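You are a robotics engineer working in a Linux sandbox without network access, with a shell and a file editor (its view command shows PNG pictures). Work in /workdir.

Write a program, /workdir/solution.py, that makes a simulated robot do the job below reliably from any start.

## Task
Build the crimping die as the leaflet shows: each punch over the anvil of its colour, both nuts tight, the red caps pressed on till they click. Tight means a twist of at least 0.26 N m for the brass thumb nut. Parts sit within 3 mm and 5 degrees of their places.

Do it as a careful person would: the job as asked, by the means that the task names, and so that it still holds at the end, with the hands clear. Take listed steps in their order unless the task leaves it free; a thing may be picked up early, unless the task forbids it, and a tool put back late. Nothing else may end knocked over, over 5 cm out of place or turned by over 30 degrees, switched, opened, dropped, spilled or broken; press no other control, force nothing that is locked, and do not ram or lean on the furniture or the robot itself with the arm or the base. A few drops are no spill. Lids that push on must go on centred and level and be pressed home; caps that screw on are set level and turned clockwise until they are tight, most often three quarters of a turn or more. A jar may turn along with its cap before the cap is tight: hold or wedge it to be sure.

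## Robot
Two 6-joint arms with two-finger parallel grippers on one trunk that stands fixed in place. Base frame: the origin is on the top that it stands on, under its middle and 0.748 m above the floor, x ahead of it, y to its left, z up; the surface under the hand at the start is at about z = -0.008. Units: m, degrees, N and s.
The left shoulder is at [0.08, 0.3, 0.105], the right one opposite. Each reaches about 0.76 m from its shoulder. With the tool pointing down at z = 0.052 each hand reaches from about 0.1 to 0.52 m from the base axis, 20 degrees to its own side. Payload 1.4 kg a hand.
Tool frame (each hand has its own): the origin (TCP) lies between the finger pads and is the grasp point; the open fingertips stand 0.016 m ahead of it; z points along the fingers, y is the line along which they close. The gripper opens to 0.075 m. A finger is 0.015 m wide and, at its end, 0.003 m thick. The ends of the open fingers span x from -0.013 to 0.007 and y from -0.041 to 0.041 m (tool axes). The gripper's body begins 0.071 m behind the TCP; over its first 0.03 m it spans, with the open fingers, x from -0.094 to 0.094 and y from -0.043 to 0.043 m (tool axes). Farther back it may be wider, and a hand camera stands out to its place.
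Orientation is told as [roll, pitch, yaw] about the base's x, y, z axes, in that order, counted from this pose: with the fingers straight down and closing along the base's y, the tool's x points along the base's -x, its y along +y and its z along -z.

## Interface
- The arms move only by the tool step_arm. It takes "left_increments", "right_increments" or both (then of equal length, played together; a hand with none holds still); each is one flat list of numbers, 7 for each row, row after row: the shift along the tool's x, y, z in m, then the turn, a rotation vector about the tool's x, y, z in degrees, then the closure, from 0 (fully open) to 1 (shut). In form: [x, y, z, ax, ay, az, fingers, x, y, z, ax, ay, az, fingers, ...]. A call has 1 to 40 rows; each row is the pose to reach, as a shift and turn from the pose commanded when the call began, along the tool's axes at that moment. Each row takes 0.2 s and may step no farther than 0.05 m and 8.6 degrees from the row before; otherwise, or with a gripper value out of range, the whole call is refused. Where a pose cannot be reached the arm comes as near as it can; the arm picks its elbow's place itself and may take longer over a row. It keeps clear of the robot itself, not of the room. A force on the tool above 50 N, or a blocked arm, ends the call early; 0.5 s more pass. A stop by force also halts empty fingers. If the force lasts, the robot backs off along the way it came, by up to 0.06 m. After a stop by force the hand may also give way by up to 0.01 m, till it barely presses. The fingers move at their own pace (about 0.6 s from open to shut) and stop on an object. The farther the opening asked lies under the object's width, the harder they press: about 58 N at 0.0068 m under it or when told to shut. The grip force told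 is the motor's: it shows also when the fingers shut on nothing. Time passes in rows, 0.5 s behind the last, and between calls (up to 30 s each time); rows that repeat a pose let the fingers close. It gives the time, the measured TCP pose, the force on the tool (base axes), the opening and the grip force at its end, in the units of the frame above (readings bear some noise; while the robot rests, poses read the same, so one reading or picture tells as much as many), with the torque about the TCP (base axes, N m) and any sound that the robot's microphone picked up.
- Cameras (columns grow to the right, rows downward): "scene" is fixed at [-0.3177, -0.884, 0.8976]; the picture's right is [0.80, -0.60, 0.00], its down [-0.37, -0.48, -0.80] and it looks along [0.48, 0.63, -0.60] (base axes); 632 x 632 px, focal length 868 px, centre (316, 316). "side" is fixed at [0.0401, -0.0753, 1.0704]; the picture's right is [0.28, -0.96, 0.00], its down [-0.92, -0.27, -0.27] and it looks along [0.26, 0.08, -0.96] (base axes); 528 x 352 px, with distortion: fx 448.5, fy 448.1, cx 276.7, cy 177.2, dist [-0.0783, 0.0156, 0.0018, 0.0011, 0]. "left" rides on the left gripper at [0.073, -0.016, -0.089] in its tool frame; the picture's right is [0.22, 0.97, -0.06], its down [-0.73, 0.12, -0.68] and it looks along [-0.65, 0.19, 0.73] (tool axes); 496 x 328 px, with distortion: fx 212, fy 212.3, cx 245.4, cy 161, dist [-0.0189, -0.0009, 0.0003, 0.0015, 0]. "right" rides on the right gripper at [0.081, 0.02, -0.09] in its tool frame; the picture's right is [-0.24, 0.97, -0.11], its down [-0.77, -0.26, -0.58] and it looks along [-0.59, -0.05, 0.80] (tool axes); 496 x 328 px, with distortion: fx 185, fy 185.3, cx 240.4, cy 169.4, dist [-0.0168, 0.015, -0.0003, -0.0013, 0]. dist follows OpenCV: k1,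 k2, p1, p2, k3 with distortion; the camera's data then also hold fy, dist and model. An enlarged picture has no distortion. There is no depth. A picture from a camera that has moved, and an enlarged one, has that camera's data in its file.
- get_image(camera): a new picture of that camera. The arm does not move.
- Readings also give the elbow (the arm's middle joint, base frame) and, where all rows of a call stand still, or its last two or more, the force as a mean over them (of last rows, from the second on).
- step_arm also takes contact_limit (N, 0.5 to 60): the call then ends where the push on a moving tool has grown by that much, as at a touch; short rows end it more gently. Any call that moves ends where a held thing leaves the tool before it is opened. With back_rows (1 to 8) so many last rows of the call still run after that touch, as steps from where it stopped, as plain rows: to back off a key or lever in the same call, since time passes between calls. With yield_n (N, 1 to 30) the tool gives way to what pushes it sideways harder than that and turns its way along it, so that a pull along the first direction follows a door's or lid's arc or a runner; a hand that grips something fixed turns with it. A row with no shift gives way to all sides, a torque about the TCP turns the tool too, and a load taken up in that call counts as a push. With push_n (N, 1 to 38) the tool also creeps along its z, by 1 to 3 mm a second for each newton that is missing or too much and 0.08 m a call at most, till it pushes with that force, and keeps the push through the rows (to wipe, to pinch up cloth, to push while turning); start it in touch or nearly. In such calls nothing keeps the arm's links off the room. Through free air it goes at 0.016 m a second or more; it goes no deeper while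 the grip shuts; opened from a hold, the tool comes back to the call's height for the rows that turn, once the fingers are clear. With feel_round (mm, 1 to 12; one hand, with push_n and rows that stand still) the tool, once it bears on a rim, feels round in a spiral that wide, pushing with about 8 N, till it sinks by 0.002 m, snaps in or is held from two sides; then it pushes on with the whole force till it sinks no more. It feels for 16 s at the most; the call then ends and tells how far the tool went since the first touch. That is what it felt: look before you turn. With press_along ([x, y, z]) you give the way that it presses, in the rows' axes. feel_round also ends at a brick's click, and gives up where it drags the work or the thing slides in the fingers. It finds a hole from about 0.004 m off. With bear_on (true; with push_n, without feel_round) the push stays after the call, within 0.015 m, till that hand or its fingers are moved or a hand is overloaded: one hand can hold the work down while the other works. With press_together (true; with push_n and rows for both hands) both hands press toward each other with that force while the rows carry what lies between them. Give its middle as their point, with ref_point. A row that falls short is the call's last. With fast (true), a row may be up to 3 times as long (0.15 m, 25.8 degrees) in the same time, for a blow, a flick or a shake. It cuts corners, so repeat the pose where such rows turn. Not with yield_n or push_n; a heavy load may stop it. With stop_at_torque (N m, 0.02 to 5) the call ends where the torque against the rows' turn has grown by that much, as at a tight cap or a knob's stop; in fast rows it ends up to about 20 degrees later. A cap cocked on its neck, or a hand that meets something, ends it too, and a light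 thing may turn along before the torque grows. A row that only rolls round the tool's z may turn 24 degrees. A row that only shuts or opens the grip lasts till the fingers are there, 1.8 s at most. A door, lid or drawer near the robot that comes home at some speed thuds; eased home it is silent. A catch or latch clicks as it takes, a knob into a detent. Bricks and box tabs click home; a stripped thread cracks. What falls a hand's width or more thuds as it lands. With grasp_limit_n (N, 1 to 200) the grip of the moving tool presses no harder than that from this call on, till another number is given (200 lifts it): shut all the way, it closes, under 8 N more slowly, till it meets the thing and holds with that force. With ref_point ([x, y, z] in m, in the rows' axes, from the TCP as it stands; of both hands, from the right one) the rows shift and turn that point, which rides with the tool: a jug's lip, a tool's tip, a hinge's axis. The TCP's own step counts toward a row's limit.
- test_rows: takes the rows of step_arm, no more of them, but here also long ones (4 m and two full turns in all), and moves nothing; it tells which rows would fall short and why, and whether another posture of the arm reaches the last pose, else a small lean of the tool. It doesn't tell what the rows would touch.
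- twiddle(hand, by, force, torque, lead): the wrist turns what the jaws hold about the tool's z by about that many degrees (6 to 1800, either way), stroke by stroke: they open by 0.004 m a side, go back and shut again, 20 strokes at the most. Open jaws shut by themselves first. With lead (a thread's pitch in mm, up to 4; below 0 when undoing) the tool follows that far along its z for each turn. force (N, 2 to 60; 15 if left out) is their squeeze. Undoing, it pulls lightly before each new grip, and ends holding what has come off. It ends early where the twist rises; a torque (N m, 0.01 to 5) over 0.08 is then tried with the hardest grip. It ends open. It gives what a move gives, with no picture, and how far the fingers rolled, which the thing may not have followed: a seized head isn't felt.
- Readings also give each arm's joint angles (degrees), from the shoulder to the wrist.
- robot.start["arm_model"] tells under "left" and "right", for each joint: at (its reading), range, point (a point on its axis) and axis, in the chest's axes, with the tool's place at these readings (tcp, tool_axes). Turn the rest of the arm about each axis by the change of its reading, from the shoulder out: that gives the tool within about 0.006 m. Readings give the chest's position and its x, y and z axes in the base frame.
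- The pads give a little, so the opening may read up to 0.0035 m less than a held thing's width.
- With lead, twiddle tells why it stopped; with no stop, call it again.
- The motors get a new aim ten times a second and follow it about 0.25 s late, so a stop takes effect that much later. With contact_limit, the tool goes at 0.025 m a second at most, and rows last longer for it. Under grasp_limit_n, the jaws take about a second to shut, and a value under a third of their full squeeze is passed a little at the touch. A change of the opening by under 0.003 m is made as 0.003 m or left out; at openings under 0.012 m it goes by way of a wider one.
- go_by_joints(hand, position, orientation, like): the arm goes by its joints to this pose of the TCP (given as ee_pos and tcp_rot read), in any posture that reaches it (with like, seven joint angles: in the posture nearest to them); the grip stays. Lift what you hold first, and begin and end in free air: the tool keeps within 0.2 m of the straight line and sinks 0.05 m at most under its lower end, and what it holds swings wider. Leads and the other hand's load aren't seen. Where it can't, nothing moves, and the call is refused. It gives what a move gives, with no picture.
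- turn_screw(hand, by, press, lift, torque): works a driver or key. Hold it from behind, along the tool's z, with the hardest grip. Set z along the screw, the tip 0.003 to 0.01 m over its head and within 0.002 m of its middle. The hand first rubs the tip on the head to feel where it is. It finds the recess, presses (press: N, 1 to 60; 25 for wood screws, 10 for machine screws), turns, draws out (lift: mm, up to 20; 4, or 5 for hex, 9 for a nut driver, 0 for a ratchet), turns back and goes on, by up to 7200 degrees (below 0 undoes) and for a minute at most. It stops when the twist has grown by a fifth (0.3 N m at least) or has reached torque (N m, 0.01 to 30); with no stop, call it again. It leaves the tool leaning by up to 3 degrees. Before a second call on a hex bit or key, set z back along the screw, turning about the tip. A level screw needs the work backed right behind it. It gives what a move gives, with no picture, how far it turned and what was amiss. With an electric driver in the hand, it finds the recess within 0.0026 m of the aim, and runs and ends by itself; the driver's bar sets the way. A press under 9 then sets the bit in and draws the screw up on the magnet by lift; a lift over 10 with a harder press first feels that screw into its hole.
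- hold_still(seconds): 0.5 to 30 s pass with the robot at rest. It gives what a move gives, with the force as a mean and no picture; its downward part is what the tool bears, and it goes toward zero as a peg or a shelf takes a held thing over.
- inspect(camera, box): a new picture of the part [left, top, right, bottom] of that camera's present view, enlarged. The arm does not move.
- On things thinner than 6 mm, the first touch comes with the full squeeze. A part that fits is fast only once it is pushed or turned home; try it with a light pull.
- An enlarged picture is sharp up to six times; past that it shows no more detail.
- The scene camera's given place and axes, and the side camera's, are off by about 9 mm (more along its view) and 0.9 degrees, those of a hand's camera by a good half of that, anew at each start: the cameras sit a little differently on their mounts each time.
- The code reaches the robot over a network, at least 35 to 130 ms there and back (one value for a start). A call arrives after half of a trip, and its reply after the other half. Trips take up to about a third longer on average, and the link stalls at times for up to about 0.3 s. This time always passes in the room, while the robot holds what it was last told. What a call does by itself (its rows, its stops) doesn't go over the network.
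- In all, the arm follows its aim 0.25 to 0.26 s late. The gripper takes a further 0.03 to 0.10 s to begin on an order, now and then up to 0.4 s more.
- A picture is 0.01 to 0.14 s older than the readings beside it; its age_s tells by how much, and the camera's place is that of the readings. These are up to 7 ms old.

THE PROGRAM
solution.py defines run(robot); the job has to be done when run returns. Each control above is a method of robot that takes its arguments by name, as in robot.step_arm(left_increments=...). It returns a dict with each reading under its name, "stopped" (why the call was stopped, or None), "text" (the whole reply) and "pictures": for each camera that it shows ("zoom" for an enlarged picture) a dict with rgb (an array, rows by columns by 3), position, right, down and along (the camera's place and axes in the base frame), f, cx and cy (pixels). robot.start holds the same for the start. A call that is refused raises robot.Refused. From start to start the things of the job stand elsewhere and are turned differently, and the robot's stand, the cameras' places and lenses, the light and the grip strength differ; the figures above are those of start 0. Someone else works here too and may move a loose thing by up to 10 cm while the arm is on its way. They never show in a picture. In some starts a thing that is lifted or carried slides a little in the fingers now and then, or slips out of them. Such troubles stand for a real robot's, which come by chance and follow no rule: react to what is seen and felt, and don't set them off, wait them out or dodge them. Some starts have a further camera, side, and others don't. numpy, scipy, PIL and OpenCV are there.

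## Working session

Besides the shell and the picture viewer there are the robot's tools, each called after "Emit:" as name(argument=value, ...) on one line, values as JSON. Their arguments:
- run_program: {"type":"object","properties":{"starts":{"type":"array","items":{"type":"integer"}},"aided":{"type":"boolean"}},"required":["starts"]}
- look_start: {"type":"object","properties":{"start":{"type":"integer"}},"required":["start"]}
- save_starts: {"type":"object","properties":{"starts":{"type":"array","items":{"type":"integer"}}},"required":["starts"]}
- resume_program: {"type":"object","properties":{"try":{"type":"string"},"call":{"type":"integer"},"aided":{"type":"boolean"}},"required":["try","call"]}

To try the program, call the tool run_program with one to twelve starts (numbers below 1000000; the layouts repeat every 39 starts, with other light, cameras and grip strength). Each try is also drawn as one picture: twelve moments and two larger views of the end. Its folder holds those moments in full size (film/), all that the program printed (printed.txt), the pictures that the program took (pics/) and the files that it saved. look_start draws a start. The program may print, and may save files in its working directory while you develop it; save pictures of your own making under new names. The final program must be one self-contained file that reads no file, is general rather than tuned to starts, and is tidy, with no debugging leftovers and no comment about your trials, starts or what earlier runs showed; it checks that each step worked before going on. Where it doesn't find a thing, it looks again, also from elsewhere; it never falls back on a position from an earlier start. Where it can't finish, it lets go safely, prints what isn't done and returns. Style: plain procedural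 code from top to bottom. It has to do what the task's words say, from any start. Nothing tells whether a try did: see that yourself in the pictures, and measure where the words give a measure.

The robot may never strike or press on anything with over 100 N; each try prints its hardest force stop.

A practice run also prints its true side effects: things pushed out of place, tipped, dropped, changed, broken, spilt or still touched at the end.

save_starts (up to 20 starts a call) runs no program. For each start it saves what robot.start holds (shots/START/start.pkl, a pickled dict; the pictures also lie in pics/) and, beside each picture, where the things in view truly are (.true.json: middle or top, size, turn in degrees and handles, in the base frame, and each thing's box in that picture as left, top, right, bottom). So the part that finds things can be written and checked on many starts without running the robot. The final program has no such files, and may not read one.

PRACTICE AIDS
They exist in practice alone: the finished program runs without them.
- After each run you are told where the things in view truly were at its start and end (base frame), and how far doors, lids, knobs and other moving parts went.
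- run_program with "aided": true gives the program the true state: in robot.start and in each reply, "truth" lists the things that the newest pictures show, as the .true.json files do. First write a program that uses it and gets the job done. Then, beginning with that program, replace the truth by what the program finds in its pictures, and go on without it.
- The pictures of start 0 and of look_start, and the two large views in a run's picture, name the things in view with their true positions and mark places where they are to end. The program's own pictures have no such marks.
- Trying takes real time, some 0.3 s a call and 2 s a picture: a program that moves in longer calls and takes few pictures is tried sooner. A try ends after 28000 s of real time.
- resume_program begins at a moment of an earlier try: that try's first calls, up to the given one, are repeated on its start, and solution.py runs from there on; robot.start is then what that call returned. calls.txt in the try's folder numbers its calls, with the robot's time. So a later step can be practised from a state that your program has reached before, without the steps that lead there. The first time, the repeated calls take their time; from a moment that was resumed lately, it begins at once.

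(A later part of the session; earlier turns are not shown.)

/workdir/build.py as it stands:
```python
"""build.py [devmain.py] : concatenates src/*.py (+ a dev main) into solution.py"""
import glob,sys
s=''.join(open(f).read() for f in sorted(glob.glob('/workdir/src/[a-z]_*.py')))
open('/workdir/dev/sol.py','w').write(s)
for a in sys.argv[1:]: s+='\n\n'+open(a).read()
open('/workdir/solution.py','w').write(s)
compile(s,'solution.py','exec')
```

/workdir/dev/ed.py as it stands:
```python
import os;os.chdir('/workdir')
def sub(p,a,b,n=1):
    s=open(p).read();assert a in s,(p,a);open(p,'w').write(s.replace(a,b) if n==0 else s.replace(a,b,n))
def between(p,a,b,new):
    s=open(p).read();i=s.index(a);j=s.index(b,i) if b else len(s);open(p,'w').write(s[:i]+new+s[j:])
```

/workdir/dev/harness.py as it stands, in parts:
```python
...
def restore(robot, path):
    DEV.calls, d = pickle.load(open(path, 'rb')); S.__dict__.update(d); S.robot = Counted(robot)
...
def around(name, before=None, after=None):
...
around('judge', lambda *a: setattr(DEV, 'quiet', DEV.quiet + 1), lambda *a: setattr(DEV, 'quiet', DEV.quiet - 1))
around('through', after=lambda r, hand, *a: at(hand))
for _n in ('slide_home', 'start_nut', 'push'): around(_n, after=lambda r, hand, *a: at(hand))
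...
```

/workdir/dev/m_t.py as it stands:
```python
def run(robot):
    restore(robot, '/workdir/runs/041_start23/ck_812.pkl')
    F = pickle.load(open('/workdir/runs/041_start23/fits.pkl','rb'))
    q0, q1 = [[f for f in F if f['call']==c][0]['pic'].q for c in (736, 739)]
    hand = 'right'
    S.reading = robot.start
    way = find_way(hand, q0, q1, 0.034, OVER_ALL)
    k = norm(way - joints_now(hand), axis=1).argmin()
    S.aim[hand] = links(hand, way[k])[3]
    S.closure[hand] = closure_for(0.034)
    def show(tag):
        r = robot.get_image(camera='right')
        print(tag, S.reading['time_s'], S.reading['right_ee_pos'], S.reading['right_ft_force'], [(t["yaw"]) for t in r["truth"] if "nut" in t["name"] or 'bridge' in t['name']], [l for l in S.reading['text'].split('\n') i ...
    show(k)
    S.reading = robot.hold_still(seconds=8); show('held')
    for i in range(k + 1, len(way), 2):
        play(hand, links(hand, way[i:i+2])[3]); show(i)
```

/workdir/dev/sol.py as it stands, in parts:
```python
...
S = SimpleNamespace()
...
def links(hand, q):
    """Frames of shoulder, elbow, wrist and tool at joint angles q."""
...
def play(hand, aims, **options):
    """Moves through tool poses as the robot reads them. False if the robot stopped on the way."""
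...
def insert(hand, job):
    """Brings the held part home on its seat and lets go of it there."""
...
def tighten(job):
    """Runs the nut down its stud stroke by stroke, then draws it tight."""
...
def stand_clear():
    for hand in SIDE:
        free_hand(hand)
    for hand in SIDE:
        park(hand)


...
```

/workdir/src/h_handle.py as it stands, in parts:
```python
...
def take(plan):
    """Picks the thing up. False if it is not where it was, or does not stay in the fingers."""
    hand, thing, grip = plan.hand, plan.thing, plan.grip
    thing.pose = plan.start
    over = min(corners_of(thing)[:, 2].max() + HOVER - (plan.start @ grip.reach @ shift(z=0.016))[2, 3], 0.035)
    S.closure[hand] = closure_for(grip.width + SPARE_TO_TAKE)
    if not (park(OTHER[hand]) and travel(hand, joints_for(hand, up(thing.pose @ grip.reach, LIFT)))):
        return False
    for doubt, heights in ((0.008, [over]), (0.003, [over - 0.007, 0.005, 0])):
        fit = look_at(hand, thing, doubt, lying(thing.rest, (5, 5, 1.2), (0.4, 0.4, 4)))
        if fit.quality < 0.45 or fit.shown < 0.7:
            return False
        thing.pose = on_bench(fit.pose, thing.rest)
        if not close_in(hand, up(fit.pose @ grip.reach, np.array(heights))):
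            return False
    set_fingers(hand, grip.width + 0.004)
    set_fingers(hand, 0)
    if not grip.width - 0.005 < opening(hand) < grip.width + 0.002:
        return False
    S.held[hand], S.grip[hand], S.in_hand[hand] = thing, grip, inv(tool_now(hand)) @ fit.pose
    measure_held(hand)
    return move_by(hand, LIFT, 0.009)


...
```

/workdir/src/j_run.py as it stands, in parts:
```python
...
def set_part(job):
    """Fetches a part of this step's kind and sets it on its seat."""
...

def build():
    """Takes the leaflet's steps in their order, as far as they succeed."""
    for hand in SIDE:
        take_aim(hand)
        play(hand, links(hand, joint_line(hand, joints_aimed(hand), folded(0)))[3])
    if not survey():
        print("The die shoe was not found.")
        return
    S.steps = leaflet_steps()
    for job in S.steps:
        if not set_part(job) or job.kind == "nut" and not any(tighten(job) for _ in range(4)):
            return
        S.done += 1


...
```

Emit:
resume_program(try="041_start23", call=737, aided=true)

```text
start 23: the program ran to its end; ended at 871 s after 15 calls; force stops 0; side effects: the hand isn't clear of die nut0; picture: runs/050_start23/film.png
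truly, at the start (base frame, m): die shoe middle [0.328, -0.111, 0.046], turned 103.0 degrees; black anvil middle [0.361, 0.183, 0.014], turned 164.0 degrees; black punch middle [0.167, -0.351, 0.018], turned 86.0 degrees; gold anvil middle [0.172, 0.13, 0.014], turned 49.0 degrees; gold punch middle [0.422, 0.019, 0.018], turned -95.0 degrees; white terminal guide middle [0.317, -0.309, 0.007], turned -28.0 degrees; stop collar middle [0.238, -0.138, 0.007], turned -46.0 degrees; green die spring middle [0.063, 0.126, 0.015], turned 24.0 degrees; stop collar middle [0.388, -0.563, 0.007], turned 168.0 degrees; green die spring middle [0.216, 0.031, 0.015], turned -33.0 degrees; blue punch plate middle [0.421, -0.123, 0.018], turned -74.0 degrees; clamp bridge middle [0.298, 0.015, 0.012], turned 26.0 degrees; brass thumb nut middle [0.337, -0.4, 0.007], turned -69.0 degrees; red pillar cap middle [0.522, -0.437, 0.005], turned 104.0 degrees; brass thumb nut middle [0.162, 0.032, 0.007], turned 107.0 degrees; red pillar cap middle [0.302, 0.107, 0.005], turned -21.0 degrees
truly, at the end (base frame, m): die shoe middle [0.328, -0.112, 0.046], turned 103.0 degrees; black anvil middle [0.331, -0.125, 0.025], turned 103.0 degrees; gold anvil middle [0.325, -0.098, 0.025], turned 103.0 degrees; white terminal guide middle [0.359, -0.104, 0.026], turned 103.0 degrees; green die spring middle [0.314, -0.049, 0.051], turned 149.0 degrees; stop collar middle [0.314, -0.049, 0.026], turned -129.0 degrees; blue punch plate middle [0.328, -0.111, 0.087], turned -77.0 degrees; clamp bridge middle [0.328, -0.112, 0.095], turned 103.0 degrees; brass thumb nut middle [0.321, -0.078, 0.113], turned -121.0 degrees; red pillar cap middle [0.522, -0.437, 0.005], turned 104.0 degrees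; brass thumb nut middle [0.336, -0.145, 0.108], turned 56.0 degrees; red pillar cap middle [0.302, 0.107, 0.005], turned -21.0 degrees; leaflet middle [0.629, -0.153, 0.14], turned -84.0 degrees; wooden punch block middle [0.458, -0.367, 0.017], turned -128.0 degrees
20 855.5 [0.287, -0.1253, 0.1558] [-0.7, -1.3, 0.6] [103.0, -121.0, 56.0] []
held 864.2 [0.287, -0.1253, 0.1558] [0.3, -0.8, 0.1] [103.0, -121.0, 56.0] []
21 865.2 [0.2948, -0.124, 0.1542] [2.3, 1.2, 1.5] [103.0, -121.0, 56.0] []
23 866.3 [0.3044, -0.1206, 0.1535] [0.2, -0.4, 0.7] [103.0, -121.0, 56.0] []
25 867.4 [0.3119, -0.1133, 0.1515] [1.2, 0.1, 2.0] [103.0, -121.0, 56.0] []
27 868.6 [0.3172, -0.103, 0.1499] [2.3, 2.2, 0.3] [103.0, -121.0, 56.0] []
29 869.6 [0.3192, -0.0922, 0.1493] [-0.4, -1.1, -1.4] [103.0, -121.0, 56.0] []
31 870.6 [0.3219, -0.0782, 0.1489] [0.7, -0.4, 1.0] [103.0, -121.0, 56.0] []
```

```bash
cd /workdir; python3 - <<'E'
s=open('dev/m_t.py').read()
i=s.index("    show(k)")
s=s[:i]+'''    play(hand, links(hand, np.vstack([way[k+1:-1], q1 + 0.3 * (way[-2] - q1), q1]))[3]); show('one call')
    for i in range(3):
        play(hand, links(hand, way[::-1])[3]); show('back')
        play(hand, links(hand, way)[3]); show('forth')
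    for i in range(6):
        S.reading = robot.hold_still(seconds=30); show('held')
'''
open('dev/m_t.py','w').write(s)
E
python3 build.py dev/harness.py dev/m_t.py
```

```text
(no output)
```

Emit:
resume_program(try="041_start23", call=737, aided=true)

```text
start 23: the program ran to its end; ended at 1090 s after 32 calls; force stops 0; side effects: the hand isn't clear of die nut0; picture: runs/051_start23/film.png
truly, at the start (base frame, m): die shoe middle [0.328, -0.111, 0.046], turned 103.0 degrees; black anvil middle [0.361, 0.183, 0.014], turned 164.0 degrees; black punch middle [0.167, -0.351, 0.018], turned 86.0 degrees; gold anvil middle [0.172, 0.13, 0.014], turned 49.0 degrees; gold punch middle [0.422, 0.019, 0.018], turned -95.0 degrees; white terminal guide middle [0.317, -0.309, 0.007], turned -28.0 degrees; stop collar middle [0.238, -0.138, 0.007], turned -46.0 degrees; green die spring middle [0.063, 0.126, 0.015], turned 24.0 degrees; stop collar middle [0.388, -0.563, 0.007], turned 168.0 degrees; green die spring middle [0.216, 0.031, 0.015], turned -33.0 degrees; blue punch plate middle [0.421, -0.123, 0.018], turned -74.0 degrees; clamp bridge middle [0.298, 0.015, 0.012], turned 26.0 degrees; brass thumb nut middle [0.337, -0.4, 0.007], turned -69.0 degrees; red pillar cap middle [0.522, -0.437, 0.005], turned 104.0 degrees; brass thumb nut middle [0.162, 0.032, 0.007], turned 107.0 degrees; red pillar cap middle [0.302, 0.107, 0.005], turned -21.0 degrees
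truly, at the end (base frame, m): die shoe middle [0.328, -0.112, 0.046], turned 103.0 degrees; black anvil middle [0.331, -0.125, 0.025], turned 103.0 degrees; gold anvil middle [0.325, -0.098, 0.025], turned 103.0 degrees; white terminal guide middle [0.359, -0.104, 0.026], turned 103.0 degrees; green die spring middle [0.314, -0.049, 0.051], turned 149.0 degrees; stop collar middle [0.314, -0.049, 0.026], turned -129.0 degrees; blue punch plate middle [0.328, -0.111, 0.087], turned -77.0 degrees; clamp bridge middle [0.328, -0.112, 0.095], turned 103.0 degrees; brass thumb nut middle [0.321, -0.078, 0.113], turned -121.0 degrees; red pillar cap middle [0.522, -0.437, 0.005], turned 104.0 degrees; brass thumb nut middle [0.336, -0.145, 0.108], turned 56.0 degrees; red pillar cap middle [0.302, 0.107, 0.005], turned -21.0 degrees; leaflet middle [0.629, -0.153, 0.14], turned -84.0 degrees; wooden punch block middle [0.458, -0.367, 0.017], turned -128.0 degrees
one call 858.8 [0.3216, -0.0782, 0.1482] [4.3, 3.7, 2.6] [103.0, -121.0, 56.0] []
back 866.6 [0.3211, -0.075, 0.1685] [-2.2, -1.2, -2.3] [103.0, -121.0, 56.0] []
forth 874.4 [0.3223, -0.0776, 0.1469] [-1.5, -2.6, -1.6] [103.0, -121.0, 56.0] []
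back 882.2 [0.3213, -0.0766, 0.1677] [-4.9, -2.2, -3.8] [103.0, -121.0, 56.0] []
forth 890.0 [0.3224, -0.0777, 0.1484] [-0.7, -0.5, -0.7] [103.0, -121.0, 56.0] []
back 897.8 [0.3221, -0.0759, 0.1692] [-2.2, -1.0, -0.1] [103.0, -121.0, 56.0] []
forth 905.8 [0.3222, -0.0785, 0.1487] [0.4, -0.4, -0.3] [103.0, -121.0, 56.0] []
held 936.4 [0.3224, -0.0786, 0.1486] [1.6, -0.4, -0.3] [103.0, -121.0, 56.0] []
held 967.2 [0.3224, -0.0786, 0.1486] [0.0, 0.8, 0.0] [103.0, -121.0, 56.0] []
held 997.8 [0.3223, -0.0786, 0.1486] [1.1, 0.4, 0.5] [103.0, -121.0, 56.0] []
held 1028.4 [0.3223, -0.0786, 0.1486] [0.7, 0.1, 0.5] [103.0, -121.0, 56.0] []
held 1059.0 [0.3223, -0.0786, 0.1486] [1.1, 0.5, 0.6] [103.0, -121.0, 56.0] []
held 1089.6 [0.3223, -0.0786, 0.1486] [0.5, 0.9, 0.4] [103.0, -121.0, 56.0] []
```

```bash
cd /workdir; cat > dev/m_t.py <<'E'
def run(robot):
    restore(robot, '/workdir/runs/041_start23/ck_812.pkl')
    def show(tag):
        r = robot.get_image(camera='right')
        print(tag, [(t["yaw"]) for t in r["truth"] if "nut" in t["name"]])
    for n in range(3):
        for job in S.steps[11:13]:
            show(tighten(job))
    stand_clear()
E
python3 build.py dev/harness.py dev/m_t.py
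```

```text
(no output)
```

Emit:
resume_program(try="041_start23", call=812, aided=true)

```text
start 23: the program ran to its end; ended at 1173 s after 155 calls; force stops 0; side effects: none; picture: runs/052_start23/film.png
truly, at the start (base frame, m): die shoe middle [0.328, -0.111, 0.046], turned 103.0 degrees; black anvil middle [0.361, 0.183, 0.014], turned 164.0 degrees; black punch middle [0.167, -0.351, 0.018], turned 86.0 degrees; gold anvil middle [0.172, 0.13, 0.014], turned 49.0 degrees; gold punch middle [0.422, 0.019, 0.018], turned -95.0 degrees; white terminal guide middle [0.317, -0.309, 0.007], turned -28.0 degrees; stop collar middle [0.238, -0.138, 0.007], turned -46.0 degrees; green die spring middle [0.063, 0.126, 0.015], turned 24.0 degrees; stop collar middle [0.388, -0.563, 0.007], turned 168.0 degrees; green die spring middle [0.216, 0.031, 0.015], turned -33.0 degrees; blue punch plate middle [0.421, -0.123, 0.018], turned -74.0 degrees; clamp bridge middle [0.298, 0.015, 0.012], turned 26.0 degrees; brass thumb nut middle [0.337, -0.4, 0.007], turned -69.0 degrees; red pillar cap middle [0.522, -0.437, 0.005], turned 104.0 degrees; brass thumb nut middle [0.162, 0.032, 0.007], turned 107.0 degrees; red pillar cap middle [0.302, 0.107, 0.005], turned -21.0 degrees
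truly, at the end (base frame, m): die shoe middle [0.328, -0.111, 0.046], turned 103.0 degrees; black anvil middle [0.331, -0.125, 0.025], turned 103.0 degrees; gold anvil middle [0.325, -0.098, 0.025], turned 103.0 degrees; white terminal guide middle [0.36, -0.104, 0.026], turned 103.0 degrees; stop collar middle [0.343, -0.174, 0.026], turned -56.0 degrees; green die spring middle [0.314, -0.048, 0.051], turned 153.0 degrees; stop collar middle [0.314, -0.048, 0.026], turned -129.0 degrees; blue punch plate middle [0.328, -0.111, 0.087], turned -77.0 degrees; clamp bridge middle [0.328, -0.112, 0.095], turned 102.0 degrees; brass thumb nut middle [0.321, -0.078, 0.108], turned -15.0 degrees; red pillar cap middle [0.522, -0.437, 0.005], turned 104.0 degrees; brass thumb nut middle [0.336, -0.145, 0.108], turned 47.0 degrees; red pillar cap middle [0.302, 0.107, 0.005], turned -21.0 degrees; wooden punch block middle [0.458, -0.367, 0.017], turned -128.0 degrees
True [2.0, 55.0]
True [-4.0, 55.0]
True [-4.0, 48.0]
True [-6.0, 48.0]
True [-6.0, 47.0]
True [-15.0, 47.0]
```

```bash
cd /workdir; grep -E "twist|DRAW|FAILED" runs/052_start23/log.txt | awk '{ if ($2=="twist") printf "%s ", $3; else printf "\n%s %s %s | ", $1,$2,$3}'
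```

```text
822 FAILED follow | 
822 DRAW right | 0.03 0.26 0.30 0.40 0.42 0.48 0.45 0.54 0.57 0.59 
848 FAILED follow | 
848 DRAW right | 0.01 0.33 0.58 0.61 
868 FAILED follow | 
868 DRAW right | 0.06 0.27 0.29 0.38 0.47 0.56 0.53 0.54 0.57 0.61 0.61 
895 FAILED follow | 
895 DRAW right | 0.07 0.28 0.56 0.71 0.64 
916 FAILED follow | 
916 DRAW right | 0.07 0.32 0.55 0.48 0.45 0.33 0.35 0.37 0.44 0.54 0.63 0.74 
944 FAILED follow | 
944 DRAW right | 0.01 0.27 0.40 0.49 0.44 0.57 0.64 
```

```bash
cd /workdir; cat dev/nuts.py; python3 dev/nuts.py nut runs/041* runs/039* 2>&1 | cut -c1-200 | head -40
```

```text
import sys,glob,re
for d in sorted(sum([glob.glob(f'/workdir/runs/{a}*') for a in sys.argv[2:]],[])):
    L=open(d+'/log.txt').read().split('\n');on=False
    for l in L:
        if ' JOB ' in l: on=sys.argv[1] in l;at=[];lean=re.search(r'lean (\d+)',l)[1]
        if on and '    at ' in l:
            v=[float(x) for x in re.findall(r'-?\d+\.?\d*(?:e-?\d+)?',l.split(' at ')[1])];at.append('(%.1f,%.1f) %.1f/%.1f'%tuple(v[:4]))
        if on and at and re.search(r'fit#\d+ (\w+ )?'+sys.argv[1]+' q',l):
            print(d[-11:].split('_')[-1][5:],'l'+lean,' '.join(at[3:]),'|',re.sub(r'\s+',' ',l.split(' q ')[1]));on=False
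```

```bash
cd /workdir; python3 dev/nuts.py nut 041 039 2>&1 | sed -E 's/\([^)]*\) //g; s#/-?[0-9.]+##g' | cut -c1-150 | head -40; echo; python3 dev/nuts.py cap 041 039 2>&1 | sed -E 's/\([^)]*\) //g' | cut -d'|' -f1 | cut -c1-100 | head -30
```

```text
0 l0 5.9 5.3 | 0.62 shown 1.00 [ 0.1 0.22 -0.37 -0.02 0.33 -0.12]
0 l14 5.6 5.0 | 0.65 shown 1.00 [ 0.78 0.83 -0.15 0.12 -0.21 -0.21]
14 l0 6.5 6.5 6.4 6.4 7.0 6.4 6.5 6.5 6.4 | 0.51 shown 1.00 [ 0.94 -0.55 1.31 -0.96 -2.91 0.17]
14 l21 8.3 7.1 7.1 7.0 7.2 7.0 6.8 | 0.75 shown 1.01 [-0.89 2.17 2.13 -0.07 0.05 -0.52]
15 l0 5.8 5.8 | 0.62 shown 1.00 [ 2.27 0.17 0.67 -0.41 0.06 0. ]
15 l0 7.0 6.4 6.6 6.7 6.7 6.7 | 0.61 shown 1.00 [-0.51 0.92 0.55 -0.17 0.09 -1.32]
18 l0 5.8 5.8 | 0.61 shown 1.00 [ 0.07 0.47 0.46 -0.02 0.07 0.53]
18 l0 7.1 7.0 7.2 7.2 7.4 7.3 7.3 7.4 7.4 7.3 7.1 7.0 7.0 | 0.61 shown 1.00 [ 1.82 0.67 2.35 -0.61 -0.76 -0.15]
19 l0 4.4 3.6 | 0.66 shown 1.00 [-1.15 -0.51 -0.6 -0.55 0.31 -0.23]
19 l0 7.1 4.6 4.3 | 0.63 shown 1.00 [-1.27 -1.07 0.22 -0.1 0.83 -1.05]
6 l0 6.5 6.7 6.7 6.7 6.7 6.8 6.9 6.5 6.3 | 0.60 shown 1.00 [-1.15 0.41 1.82 0.86 0.57 1.01]
6 l0 6.0 5.7 | 0.59 shown 1.00 [ 0.61 -0.04 0.9 1.05 -0.86 0.55]
17 l0 4.5 4.7 | 0.65 shown 0.93 [ 0.83 -0.62 -0.39 -0.33 -1.46 -0.16]
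17 l0 4.4 4.2 | 0.69 shown 1.00 [ 0.57 0.31 -0.86 0.44 -0.79 -0.1 ]
20 l0 8.0 7.5 7.5 7.8 7.6 7.6 7.7 7.5 7.4 7.4 8.7 8.7 8.0 7.7 7.6 7.6 7.5 20.1 12.9 9.1 6.5 6.6 6.5 6.7 6.6 6.3 | 0.59 shown 1.00 [-0.72 0.04 0.75 0.5
20 l0 6.0 6.3 6.1 5.8 5.9 | 0.61 shown 1.00 [-0.33 -0.04 1.78 -0.26 1.35 -0.2 ]
21 l0 5.3 5.3 | 0.67 shown 0.98 [-0.18 0.28 0.4 0.11 0.39 0.06]
21 l14 5.5 5.4 | 0.58 shown 1.00 [-1.19 -0.82 0.72 0.44 0.12 -0.47]
22 l0 5.7 5.7 5.7 6.0 5.8 6.1 | 0.64 shown 1.00 [-0.54 0.17 1.81 -0.79 -0.26 -0.47]
22 l0 7.4 7.3 7.3 7.7 7.4 7.5 7.8 7.8 7.9 7.8 8.1 8.6 8.5 8.4 8.6 8.2 8.4 18.6 11.8 11.3 5.5 5.7 | 0.67 shown 1.00 [ 0.52 0.27 1.75 -0.46 -0.72 -0.56]
23 l0 7.8 6.1 6.5 6.4 6.7 6.0 | 0.62 shown 1.00 [ 0.45 0.7 1.61 0.7 -0. -0.3 ]
23 l0 6.0 6.0 7.6 7.5 6.5 6.5 7.7 7.9 7.9 7.8 7.9 7.5 6.1 6.0 7.8 6.2 6.1 17.6 10.8 11.4 5.5 4.9 | 0.68 shown 1.00 [ 0.98 1.23 0.53 1.16 -0.29 0.03]

0 l7 6.3/1.4 0.9/5.6 -0.5/20.2 -1.3/31.6 -1.9/42.3 -2.4/52.7 -4.6/61.3 -0.6/4.0 
0 l14 6.2/-1.4 0.6/6.9 0.1/23.7 -0.5/35.5 -1.8/46.4 -0.1/1.6 
14 l0 7.0/2.1 6.2/1.4 5.4/8.5 -1.2/12.0 0.2/1.4 
14 l10 7.2/4.6 6.7/4.1 1.1/3.3 -0.1/15.7 -0.8/23.7 -1.4/30.9 -2.0/37.4 -5.9/40.3 -0.2/5.6 
15 l14 3.3/4.4 1.3/6.0 -0.2/14.0 -0.4/22.4 -0.9/29.0 -1.3/35.4 -3.3/40.1 -0.6/2.7 
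15 l20 6.0/3.6 0.7/4.0 -0.1/17.2 -0.4/26.1 -1.5/33.6 -0.1/1.3 
18 l14 6.0/-2.3 0.5/6.8 -0.1/23.5 -0.9/35.2 -1.4/47.3 -2.9/57.9 -0.0/2.7 
18 l0 2.7/-2.7 0.7/7.8 -0.3/18.6 -0.8/28.5 -1.3/37.9 -2.9/45.7 -0.1/2.7 
19 l0 4.9/2.3 0.8/3.0 0.1/13.6 -0.2/21.2 -0.3/28.6 -0.8/35.7 -2.2/41.9 -0.1/2.1 
19 l21 2.2/-4.8 0.5/13.6 -0.2/29.4 -1.3/42.9 -2.1/56.8 -3.3/68.7 -6.5/78.7 -0.1/6.3 
6 l14 6.1/3.4 2.9/3.2 0.6/10.2 -0.3/17.5 -1.6/23.0 -0.1/1.5 
6 l21 6.5/2.1 0.4/9.1 -1.0/27.9 -2.1/41.9 -3.2/54.9 -4.2/66.6 -7.2/75.7 -0.6/6.5 
17 l0 3.4/-0.2 1.0/2.6 0.7/9.7 0.4/14.8 0.2/19.7 0.0/24.6 -1.5/28.2 -0.1/1.4 
17 l0 4.9/0.5 1.9/1.6 0.7/7.8 0.2/12.8 -0.1/17.3 -1.5/20.1 -2.6/24.3 -0.2/2.4 
20 l14 1.7/-2.5 -0.0/9.8 -0.3/22.5 -0.9/33.0 -1.4/43.9 -1.7/54.6 -2.9/64.0 -7.0/71.0 -0.8/6.2 
20 l28 6.1/3.7 1.0/8.3 -0.2/24.3 -0.8/36.8 -1.6/47.8 -1.9/59.0 -4.6/66.7 -8.4/74.6 -0.2/8.0 
21 l7 2.7/0.3 0.6/7.9 -0.1/19.3 -0.8/29.2 -1.5/39.1 -1.9/49.3 -3.3/58.0 -0.6/2.7 
21 l10 2.3/0.5 0.5/7.9 -0.2/18.0 -0.7/26.8 -1.2/34.9 -1.9/42.4 -5.4/46.5 -7.7/53.9 -0.6/7.0 
22 l0 3.2/1.5 0.8/3.3 0.1/10.6 -0.2/16.6 -0.5/22.2 -0.9/27.7 -2.2/32.3 -0.2/2.0 
22 l10 3.6/1.1 0.9/3.5 0.3/11.5 0.1/17.4 -0.6/22.4 -1.5/27.2 -3.6/31.0 -0.1/3.5 
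23 l0 6.6/3.8 7.0/4.1 6.2/3.3 1.3/2.9 0.6/14.6 0.1/22.1 -0.5/29.2 -1.0/36.3 -1.8/42.8 -6.0/45.9 0.0/
23 l0 5.7/3.4 1.1/4.2 0.2/16.7 -0.1/25.8 -0.8/34.2 -1.3/42.8 -3.1/49.9 0.1/3.2 
```

```bash
cd /workdir; python3 - <<'E'
import sys; sys.path.insert(0,'dev')
from ed import *
sub('src/j_run.py','''        if not set_part(job) or job.kind == "nut" and not any(tighten(job) for _ in range(4)):
            return
        S.done += 1
''','''        if not set_part(job) or job.kind == "nut" and not tighten_nuts():
            return
        S.done += 1
''')
sub('src/j_run.py','''def build():''','''def tighten_nuts():
    """Tightens the nut that was set last, then makes sure that the other is still tight."""
    nuts = [job for job in reversed(S.steps) if job.kind == "nut" and job.thing]
    return all(any(tighten(job) for _ in range(4)) for job in nuts)


def build():''')
sub('src/h_handle.py','fit.shown < 0.7','fit.shown < 0.5')
E
python3 build.py dev/harness.py; cat src/f_survey.py
```

```text
# ---------------------------------------------------------------- finding things

GREEN, GREY, GLARE, YELLOW, RED, BLUE, COIL, UNSEEN = range(8)
KINDS_BY_HUE = {(GREY,): ("black anvil", "black punch", "collar"), (GREY, GLARE): ("shoe", "guide", "bridge"),
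                (YELLOW, GLARE): ("gold anvil", "gold punch", "nut"), (YELLOW,): ("block",),
                (RED,): ("cap",), (BLUE,): ("plate",), (COIL,): ("spring",)}
KIT = [kind for kind in SHAPES if kind != "shoe"] + list(ROUND)
HUES = {kind: hue for hue, kinds in KINDS_BY_HUE.items() for kind in kinds}


def wide_picture(hand):
    """What the hand camera sees beyond its fingers, pieced together from enlarged pictures."""
    height, width = S.cameras[hand]["rgb"].shape[:2]
    tiles = [take_picture(hand, [left, top, left + 0.375 * width, top + 0.375 * height])
             for top in (0, 0.28 * height) for left in np.linspace(0, 0.625 * width, 3)]
    pic = SimpleNamespace(**vars(tiles[1]))
    first = np.array([-tile.centre * pic.f / tile.f for tile in tiles])
    last = np.array([(tile.size - 1 - tile.centre) * pic.f / tile.f for tile in tiles])
    pic.centre = -np.array([first[::3, 0].max(), first[:3, 1].max()])
    pic.size = ([last[2::3, 0].min(), last[3:, 1].min()] + pic.centre).astype(int)
    total = 0
    for tile in tiles:
        k = pic.f / tile.f
        fade = np.outer(*[np.bartlett(n + 2)[1:-1] for n in tile.size[::-1]]).astype(np.float32)
        laid = cv2.warpAffine(np.dstack([tile.rgb, fade]), np.c_[k * np.eye(2), pic.centre - k * tile.centre],
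                              tuple(pic.size.tolist()), flags=cv2.INTER_CUBIC, borderMode=cv2.BORDER_REPLICATE)
        weight = laid[..., 3:] ** 4
        total += np.dstack([laid[..., :3] * weight, weight])
    pic.rgb = np.clip(total[..., :3] / total[..., 3:] + 0.5, 0, 255).astype(np.uint8)
    return pic


def silhouette(pic, form, T):
    """The pixels that a shape covers when it stands at T in the camera's frame."""
    mask = np.zeros(pic.size[::-1], np.uint8)
    for corners in form.corners:
        u = np.clip(project(pic, apply(T, corners)), -9999, 9999)
        cv2.fillConvexPoly(mask, cv2.convexHull(np.round(u).astype(np.int32)), 1)
    return mask


def morph(mask, operation, size):
    return cv2.morphologyEx(mask.astype(np.uint8), operation, cv2.getStructuringElement(cv2.MORPH_ELLIPSE, (size, size)))


def hues(pic):
    """Each pixel's colour class, with the fingers as the measure of grey. Springs are green but ridged."""
    if "hues" not in pic.maps:
        smooth = cv2.GaussianBlur(pic.rgb.astype(np.float32), (0, 0), 1)
        own = silhouette(pic, *finger_screen(pic)[:2])
        red, green, blue = np.log((smooth + 4) / (np.median(smooth[own > 0], axis=0) + 4)).transpose(2, 0, 1)
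        r, b = red - green, blue - green
        bluer = (r < -0.25) & (b > max(np.percentile(np.r_[b[r < -0.25], 0], 25) + 0.12, 0))
        hue = np.select([morph(own, cv2.MORPH_DILATE, 15) > 0, (r > 0.3) & (r > -3 * b), (b < -0.1) & (r - b > 0.27),
                         smooth[..., :2].min(2) > 215, (b > 0.2) & (r < -0.1) | bluer, r < -0.25],
                        [UNSEEN, RED, YELLOW, GLARE, BLUE, GREEN], GREY)
        ridges = abs(green - cv2.GaussianBlur(green, (0, 0), 3)) > 0.06
        ridges &= morph(hue == GREEN, cv2.MORPH_ERODE, 11) > 0
        hue[(morph(morph(ridges, cv2.MORPH_CLOSE, 17), cv2.MORPH_OPEN, 7) > 0) & (hue == GREEN)] = COIL
        pic.maps["hues"] = hue.astype(np.uint8)
    return pic.maps["hues"]


def crop(pic, point, radius):
    """The part of a picture round a point in its view."""
    P = apply(inv(eye(pic)), point)
    half = radius * pic.f * norm(P) / P[2] ** 2
    low, high = (np.clip(project(pic, P) + g * half, 0, pic.size).astype(int) for g in (-1, 1))
    window = np.s_[low[1]:high[1], low[0]:high[0]]
    return SimpleNamespace(hand=pic.hand, q=pic.q, gap=pic.gap, rgb=pic.rgb[window], f=pic.f,
                           centre=pic.centre - low, size=high - low, maps={"hues": hues(pic)[window]})


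ARM_FOOT = shape([box(48, 103, 0, 10), cone(40, 40, 10, 70)], step=50)
MAST_FOOT = shape([cone(61, 61, 0, 45)], step=50)


def patches(pic, kinds, things):
    """Patches on the bench in these kinds' colours that none of the things accounts for."""
    view, found = inv(eye(pic)), []
    feet = np.array([(mount(hand, S.errors[hand]) @ foot(hand))[:2, 3] for hand in SIDE])
    known = [(ARM_FOOT, flat(*at)) for at in feet] + [(MAST_FOOT, np.eye(4))]
    known += [(SHAPES[thing.kind], pose_of(thing) @ scaled(S.scale)) for thing in things]
    taken = sum(silhouette(pic, form, view @ T) * ((view @ T)[2, 3] > 0.1) for form, T in known)
    free, bench = morph(taken, cv2.MORPH_DILATE, 7) == 0, morph(hues(pic) == GREEN, cv2.MORPH_DILATE, 15)
    for hue in {HUES[kind] for kind in kinds}:
        mask = morph(np.isin(hues(pic), hue) & free, cv2.MORPH_OPEN, 3)
        for contour in cv2.findContours(mask, cv2.RETR_LIST, cv2.CHAIN_APPROX_NONE)[0]:
            u = contour[:, 0]
            if cv2.contourArea(contour, True) < -100 and bench[u[:, 1], u[:, 0]].mean() > 0.5:
                at, sides, angle = cv2.minAreaRect(on_plane(pic, u, 0.02)[:, :2].astype(np.float32) * 1000)
                ray = np.r_[at, 20] / 1000 - eye(pic)[:3, 3]
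                found.append(SimpleNamespace(
                    pic=pic, hue=hue, at=np.array(at) / 1000, sides=np.sort(sides) / 1000, ray=ray / ray[2],
                    slant=norm(ray[:2] / ray[2]), yaw=np.radians(angle + 90 * (sides[1] > sides[0]))))
    return [patch for patch in found if patch.slant < 1.3 and inside(pic, project(pic, apply(view, np.r_[patch.at, 0.02])))]


def on_bench(pose, rest=np.eye(4)):
    pose = pose @ inv(rest)
    return flat(pose[0, 3], pose[1, 3], yaw_of(pose)) @ rest


def upright(thing):
    return thing.rest[2, 2] > 0.99


def lying(rest, millimetres=(5, 5, 1.2), degrees=(0.5, 0.5, 6)):
    """The prior for a thing that rests on the bench so."""
    return lever(rest).T @ within(millimetres, degrees) @ lever(rest)


def guesses(patch, kinds):
    """The few things, each in its best pose, that look most like the patch."""
    pic, options = crop(patch.pic, np.r_[patch.at, 0.02], patch.sides[1] / 2 + 0.03), []
    view = inv(eye(pic))
    per_metre = pic.f / norm(apply(view, np.r_[patch.at, 0.02]))
    for kind in (kind for kind in kinds if HUES[kind] == patch.hue):
        form = SHAPES[kind]
        for rest in rests_of(kind):
            size = np.ptp(apply(rest, np.vstack(form.corners)), axis=0)
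            sides = np.sort(size[:2])
            if (patch.sides < 0.6 * sides).any() or (patch.sides > 1.25 * sides + size[2] * patch.slant + 0.008).any():
                continue
            if kind in ROUND and abs(rest[2, 2]) > 0.9:
                turns = [0]
            elif sides[1] > 0.05:
                turns = np.add.outer([0, 180], [-12, -6, 0, 6, 12]).ravel() + 90 * (size[1] > size[0])
            else:
                turns = range(0, 180 if abs(rest[2, 2]) > 0.9 else 360, 15)
            at = patch.at + patch.ray[:2] * (min(0.75 * size[2], 0.04) - 0.02)
            score, T = max((slide_search(pic, form, view @ flat(*at, patch.yaw + np.radians(a)) @ scaled(S.scale) @ rest,
                                         (0.006 + 0.3 * form.radius) * per_metre, 1 + (form.radius > 0.05),
                                         [finger_screen(pic)]) for a in turns), key=lambda option: option[0])
            options.append((score + 0.05 * (rest[2, 2] == 1), kind, scaled(S.scale) @ rest @ scaled(1 / S.scale), T))
    things = []
    for score, kind, rest, T in sorted(options, key=lambda option: -option[0])[:4]:
        middle = SHAPES[kind].middle
        at = on_plane(pic, project(pic, apply(T, middle)), apply(rest, middle * S.scale)[2])
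        if score > 0.15:
            pose = flat(*at[:2], yaw_of(eye(pic) @ T @ inv(rest))) @ rest
            things.append(SimpleNamespace(kind=kind, rest=rest, pose=pose))
    return things


def colour_share(fit, kind):
    mask = silhouette(fit.pic, SHAPES[kind], fit.T) > 0
    seen = hues(fit.pic)[mask]
    return np.isin(seen, HUES[kind]).sum() / max((seen != UNSEEN).sum(), 1)


def judge(thing, pictures):
    """Refines a guess in the nearest pictures that show its place, and scores it up to 1; 0 if none does.
    Its evidence grows with the length of the edges that it explains."""
    fits, thing.evidence = [], 0.0
    for pic in sorted(pictures, key=lambda pic: norm(eye(pic)[:3, 3] - middle_of(thing))):
        P = apply(inv(eye(pic)), middle_of(thing))
        if len(fits) < 4 and norm(P) < 0.62 and inside(pic, project(pic, P)):
            part = crop(pic, middle_of(thing), SHAPES[thing.kind].radius + 0.016)
            fit = fit_thing(part, thing, 0.007, lying(thing.rest, (5, 5, 8 if thing.kind == "block" else 1.5)))
            if fit.shown > 0.5:
                fit.score = fit.quality * min(1, colour_share(fit, thing.kind) / 0.3)
                fits.append(fit)
    if not fits:
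        return 0.0
    fits.sort(key=lambda fit: -fit.score)
    thing.pose = on_bench(fits[0].pose, thing.rest)
    thing.evidence = np.mean([(fit.quality - 0.4) * fit.length for fit in fits[:3]])
    return max(np.mean([fit.score for fit in fits[:3]]), 0.01)


def missing():
    kinds = list(KIT)
    for thing in S.things[1:]:
        kinds.remove(thing.kind)
    return kinds


def find_things(pictures):
    """Adds the missing things that the pictures show to the known ones."""
    while missing():
        wanted, tried, options = sorted(set(missing())), [], []
        for patch in sorted((p for pic in pictures for p in patches(pic, wanted, S.things)), key=lambda p: p.slant):
            near = [score for hue, at, score in tried if norm(at - patch.at) < 0.02 and (hue == patch.hue or score > 0.8)]
            things = guesses(patch, wanted) if len(near) < 3 and max(near, default=0) <= 0.8 else []
            if things:
                judged = sorted(((judge(thing, pictures), thing) for thing in things), key=lambda option: option[1].evidence)
                options += {thing.kind: (score, thing) for score, thing in judged}.values()
                tried.append((patch.hue, patch.at, max(score for score, _ in judged)))
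                S.dbg=getattr(S,'dbg',[])+judged
        count = len(S.things)
        for score, thing in sorted(options, key=lambda option: -option[0] - 0.12 * upright(option[1])):
            gaps = [distance_to(blocks_of(other), middle_of(thing)[None, None], np.zeros(1))[0] for other in S.things]
            apart = min(gaps) > 0.004 and min(gaps[count:], default=1) > 0.025
            if score > (0.5 if upright(thing) or thing.kind == "spring" else 0.6) and thing.kind in missing() and apart:
                S.things.append(thing)
        if len(S.things) == count:
            break


def bare_bench(pictures, points):
    """Which of these points of the bench top are seen to be bare."""
    count = 0
    for pic in pictures:
        u = project(pic, apply(inv(eye(pic)), points))
        count += inside(pic, u) & (sample((hues(pic) == GREEN).astype(np.float32), u) > 0.5)
    return count > 1


def find_room(pictures, margin):
    """Blocks for the leaflet and the wall behind it, from the notch that it cuts into the bench's far side."""
    x, y = np.meshgrid(np.arange(0.2, 0.8, 0.004), np.arange(-0.8, 0.8, 0.004), indexing="ij")
    bare = bare_bench(pictures, np.dstack([x, y, 0 * x])).astype(np.float32)
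    offsets, options = np.dstack([*np.mgrid[-70:71, -70:71], np.zeros((141, 141))]) * 0.004, []
    for yaw in np.radians(np.arange(-30, 31)):
        deep, aside, _ = apply(turn(2, -yaw), offsets).transpose(2, 0, 1)
        for half in np.arange(0.17, 0.245, 0.01):
            outside = np.maximum(-deep, abs(aside) - half)
            notch = (np.tanh(outside / 0.002) * (abs(outside) < 0.025) * (deep < 0.025)).astype(np.float32)
            match = cv2.filter2D(bare - 0.5, -1, notch / abs(notch).sum(), borderType=cv2.BORDER_CONSTANT) * (x > 0.33)
            options.append((match.max(), flat(x.flat[match.argmax()], y.flat[match.argmax()], yaw), half))
    _, pose, half = max(options, key=lambda option: option[0])
    S.dbg_bare=bare,pose,half
    size = np.array([0.8 * half + margin, half + 0.008 + 4 * margin, 0.1 + margin])
    return [(pose @ turn(1, np.radians(-54)) @ shift(0.8 * half, 0, -0.1), size, 0.0),
            (pose @ shift(0.66), np.array([0.5 + margin, 2, 2]), 0.0)]


def likeliest_pose(pic, kind):
    """The pose in which a large part's outline best meets the picture's edges, tried wherever its colour shows."""
    view, options = inv(eye(pic)), [(0, np.eye(4))]
    pic = crop(pic, apply(eye(pic), np.array([0, 0, 1.0])), 9)
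    for x, y in np.mgrid[-0.33:0.34:0.06, -0.33:0.34:0.06].reshape(2, -1).T + eye(pic)[:2, 3]:
        P = apply(view, np.array([[x, y, 0.02]]) + ring(0.035, 0))
        u = project(pic, P).astype(int)
        if inside(pic, u).all() and np.isin(hues(pic)[u[:, 1], u[:, 0]], HUES[kind]).mean() > 0.2:
            options += [slide_search(pic, SHAPES[kind], view @ flat(x, y, yaw) @ scaled(S.scale), 0.035 * pic.f / P[0, 2], 3)
                        for yaw in np.radians(np.arange(0, 180, 9))]
    return on_bench(eye(pic) @ max(options, key=lambda option: option[0])[1])


def rough_fits(pictures, kind):
    """The fits of a large part in all pictures that show it at the same place, best first."""
    sides = SHAPES[kind].size[1::-1]
    fits = [fit_mark(pic, kind, flat(*patch.at, patch.yaw), 0.025) for pic in pictures for patch in patches(pic, [kind], [])
            if (patch.sides > 0.7 * sides).all() and (patch.sides < 2 * sides).all()]
    if not any(fit.good and fit.quality > 0.75 for fit in fits):
        fits += [fit_mark(pic, kind, likeliest_pose(pic, kind), 0.015) for pic in pictures]
    fits = sorted((fit for fit in fits if fit.good), key=lambda fit: -fit.quality * fit.shown)
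    return [fit for fit in fits if norm((fit.pose - fits[0].pose)[:2, 3]) < 0.07]


def sweep(attempt):
    """Wide pictures of all the bench round both arms, from other places at each attempt."""
    pictures, (lift, bend) = [], [(0, 82), (14, 62), (-14, 92)][attempt % 3]
    for hand, side in SIDE.items():
        park(OTHER[hand])
        for facing, swings in ((1, np.arange(-62, 130, 31)), (-1, np.arange(108, -60, -31))):
            for swing in swings + 8 * (attempt % 3):
                if travel(hand, np.radians([swing * side, lift, bend, 85, -14 * facing * side, 112 * facing * side])):
                    pictures.append(wide_picture(hand))
    return pictures


def survey():
    """Calibrates the arms and finds the shoe, the parts and what stands about. False if that fails."""
    for attempt in range(5):
        S.errors, S.scale, S.things = {hand: np.zeros(len(ERROR_SPREAD)) for hand in SIDE}, 1.0, []
        pictures = sweep(0) + (sweep(attempt) if attempt % 3 == 2 else [])
        S.room = find_room(pictures, 0.04)
        if calibrate(pictures):
            break
    else:
        return False
    S.room, S.things = find_room(pictures, 0), [S.shoe]
    spots = np.mgrid[0.1:0.55:0.02, -0.55:0.56:0.02, 0:1].reshape(3, -1).T
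    S.spots = spots[bare_bench(pictures, spots[:, None] + ring(0.06, 0)).mean(1) > 0.8]
    find_things(pictures)
    for attempt in (1, 2):
        if missing():
            find_things(sweep(attempt))
    for thing in S.things[1:]:
        if not upright(thing) and thing.kind != "block":
            search(thing)
    return True


def loose_things():
    return [thing for thing in S.things[1:] if not any(thing is job.thing for job in S.steps)]


def search(thing):
    """Looks anew for a thing and its neighbours: round its last place, then all over the bench."""
    point, count = middle_of(thing) * [1, 1, 0], len(S.things)
    S.things = [other for other in S.things if other is not thing]
    pictures, near = [], nearer_hand(point)
    for hand in (near, near, near, OTHER[near], near):
        qs = postures_seeing(hand, point, 0.2, 0.4)
        rays = unit((true_tool(hand, qs) @ lens(hand))[:, :3, 3] - point)
        if go_to_see(hand, point, qs[np.argsort(S.random.uniform(0, 0.2, len(qs)) + abs(rays[:, 2] - 0.85))]):
            pictures.append(wide_picture(hand))
        if len(pictures) > 2:
            neighbours = [other for other in loose_things() if norm(middle_of(other) - point) < 0.12]
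            gone = [other for other in neighbours if 0 < judge(other, pictures) < 0.45]
            S.things = [other for other in S.things if not any(other is one for one in gone)]
            find_things(pictures)
        if len(S.things) >= count:
            break
    for attempt in (0, 1):
        if len(S.things) < count:
            find_things(sweep(attempt))
```

```bash
cd /workdir; python3 - <<'E'
import sys; sys.path.insert(0,'dev')
from ed import *
sub('src/f_survey.py',"                S.dbg=getattr(S,'dbg',[])+judged\n","")
sub('src/f_survey.py',"    S.dbg_bare=bare,pose,half\n","")
sub('dev/harness.py',"around('through', after","around('judge', after=lambda r, t, *a: setattr(S, 'dbg', getattr(S, 'dbg', []) + [(r, t)]))\naround('through', after")
E
python3 build.py dev/harness.py; grep -n "dbg" src/*.py; grep -n "tighten_nuts\|shown < " src/*.py; python3 -c "import solution"
```

```text
src/h_handle.py:35:        if fit.quality < 0.45 or fit.shown < 0.5:
src/j_run.py:59:def tighten_nuts():
src/j_run.py:75:        if not set_part(job) or job.kind == "nut" and not tighten_nuts():
```

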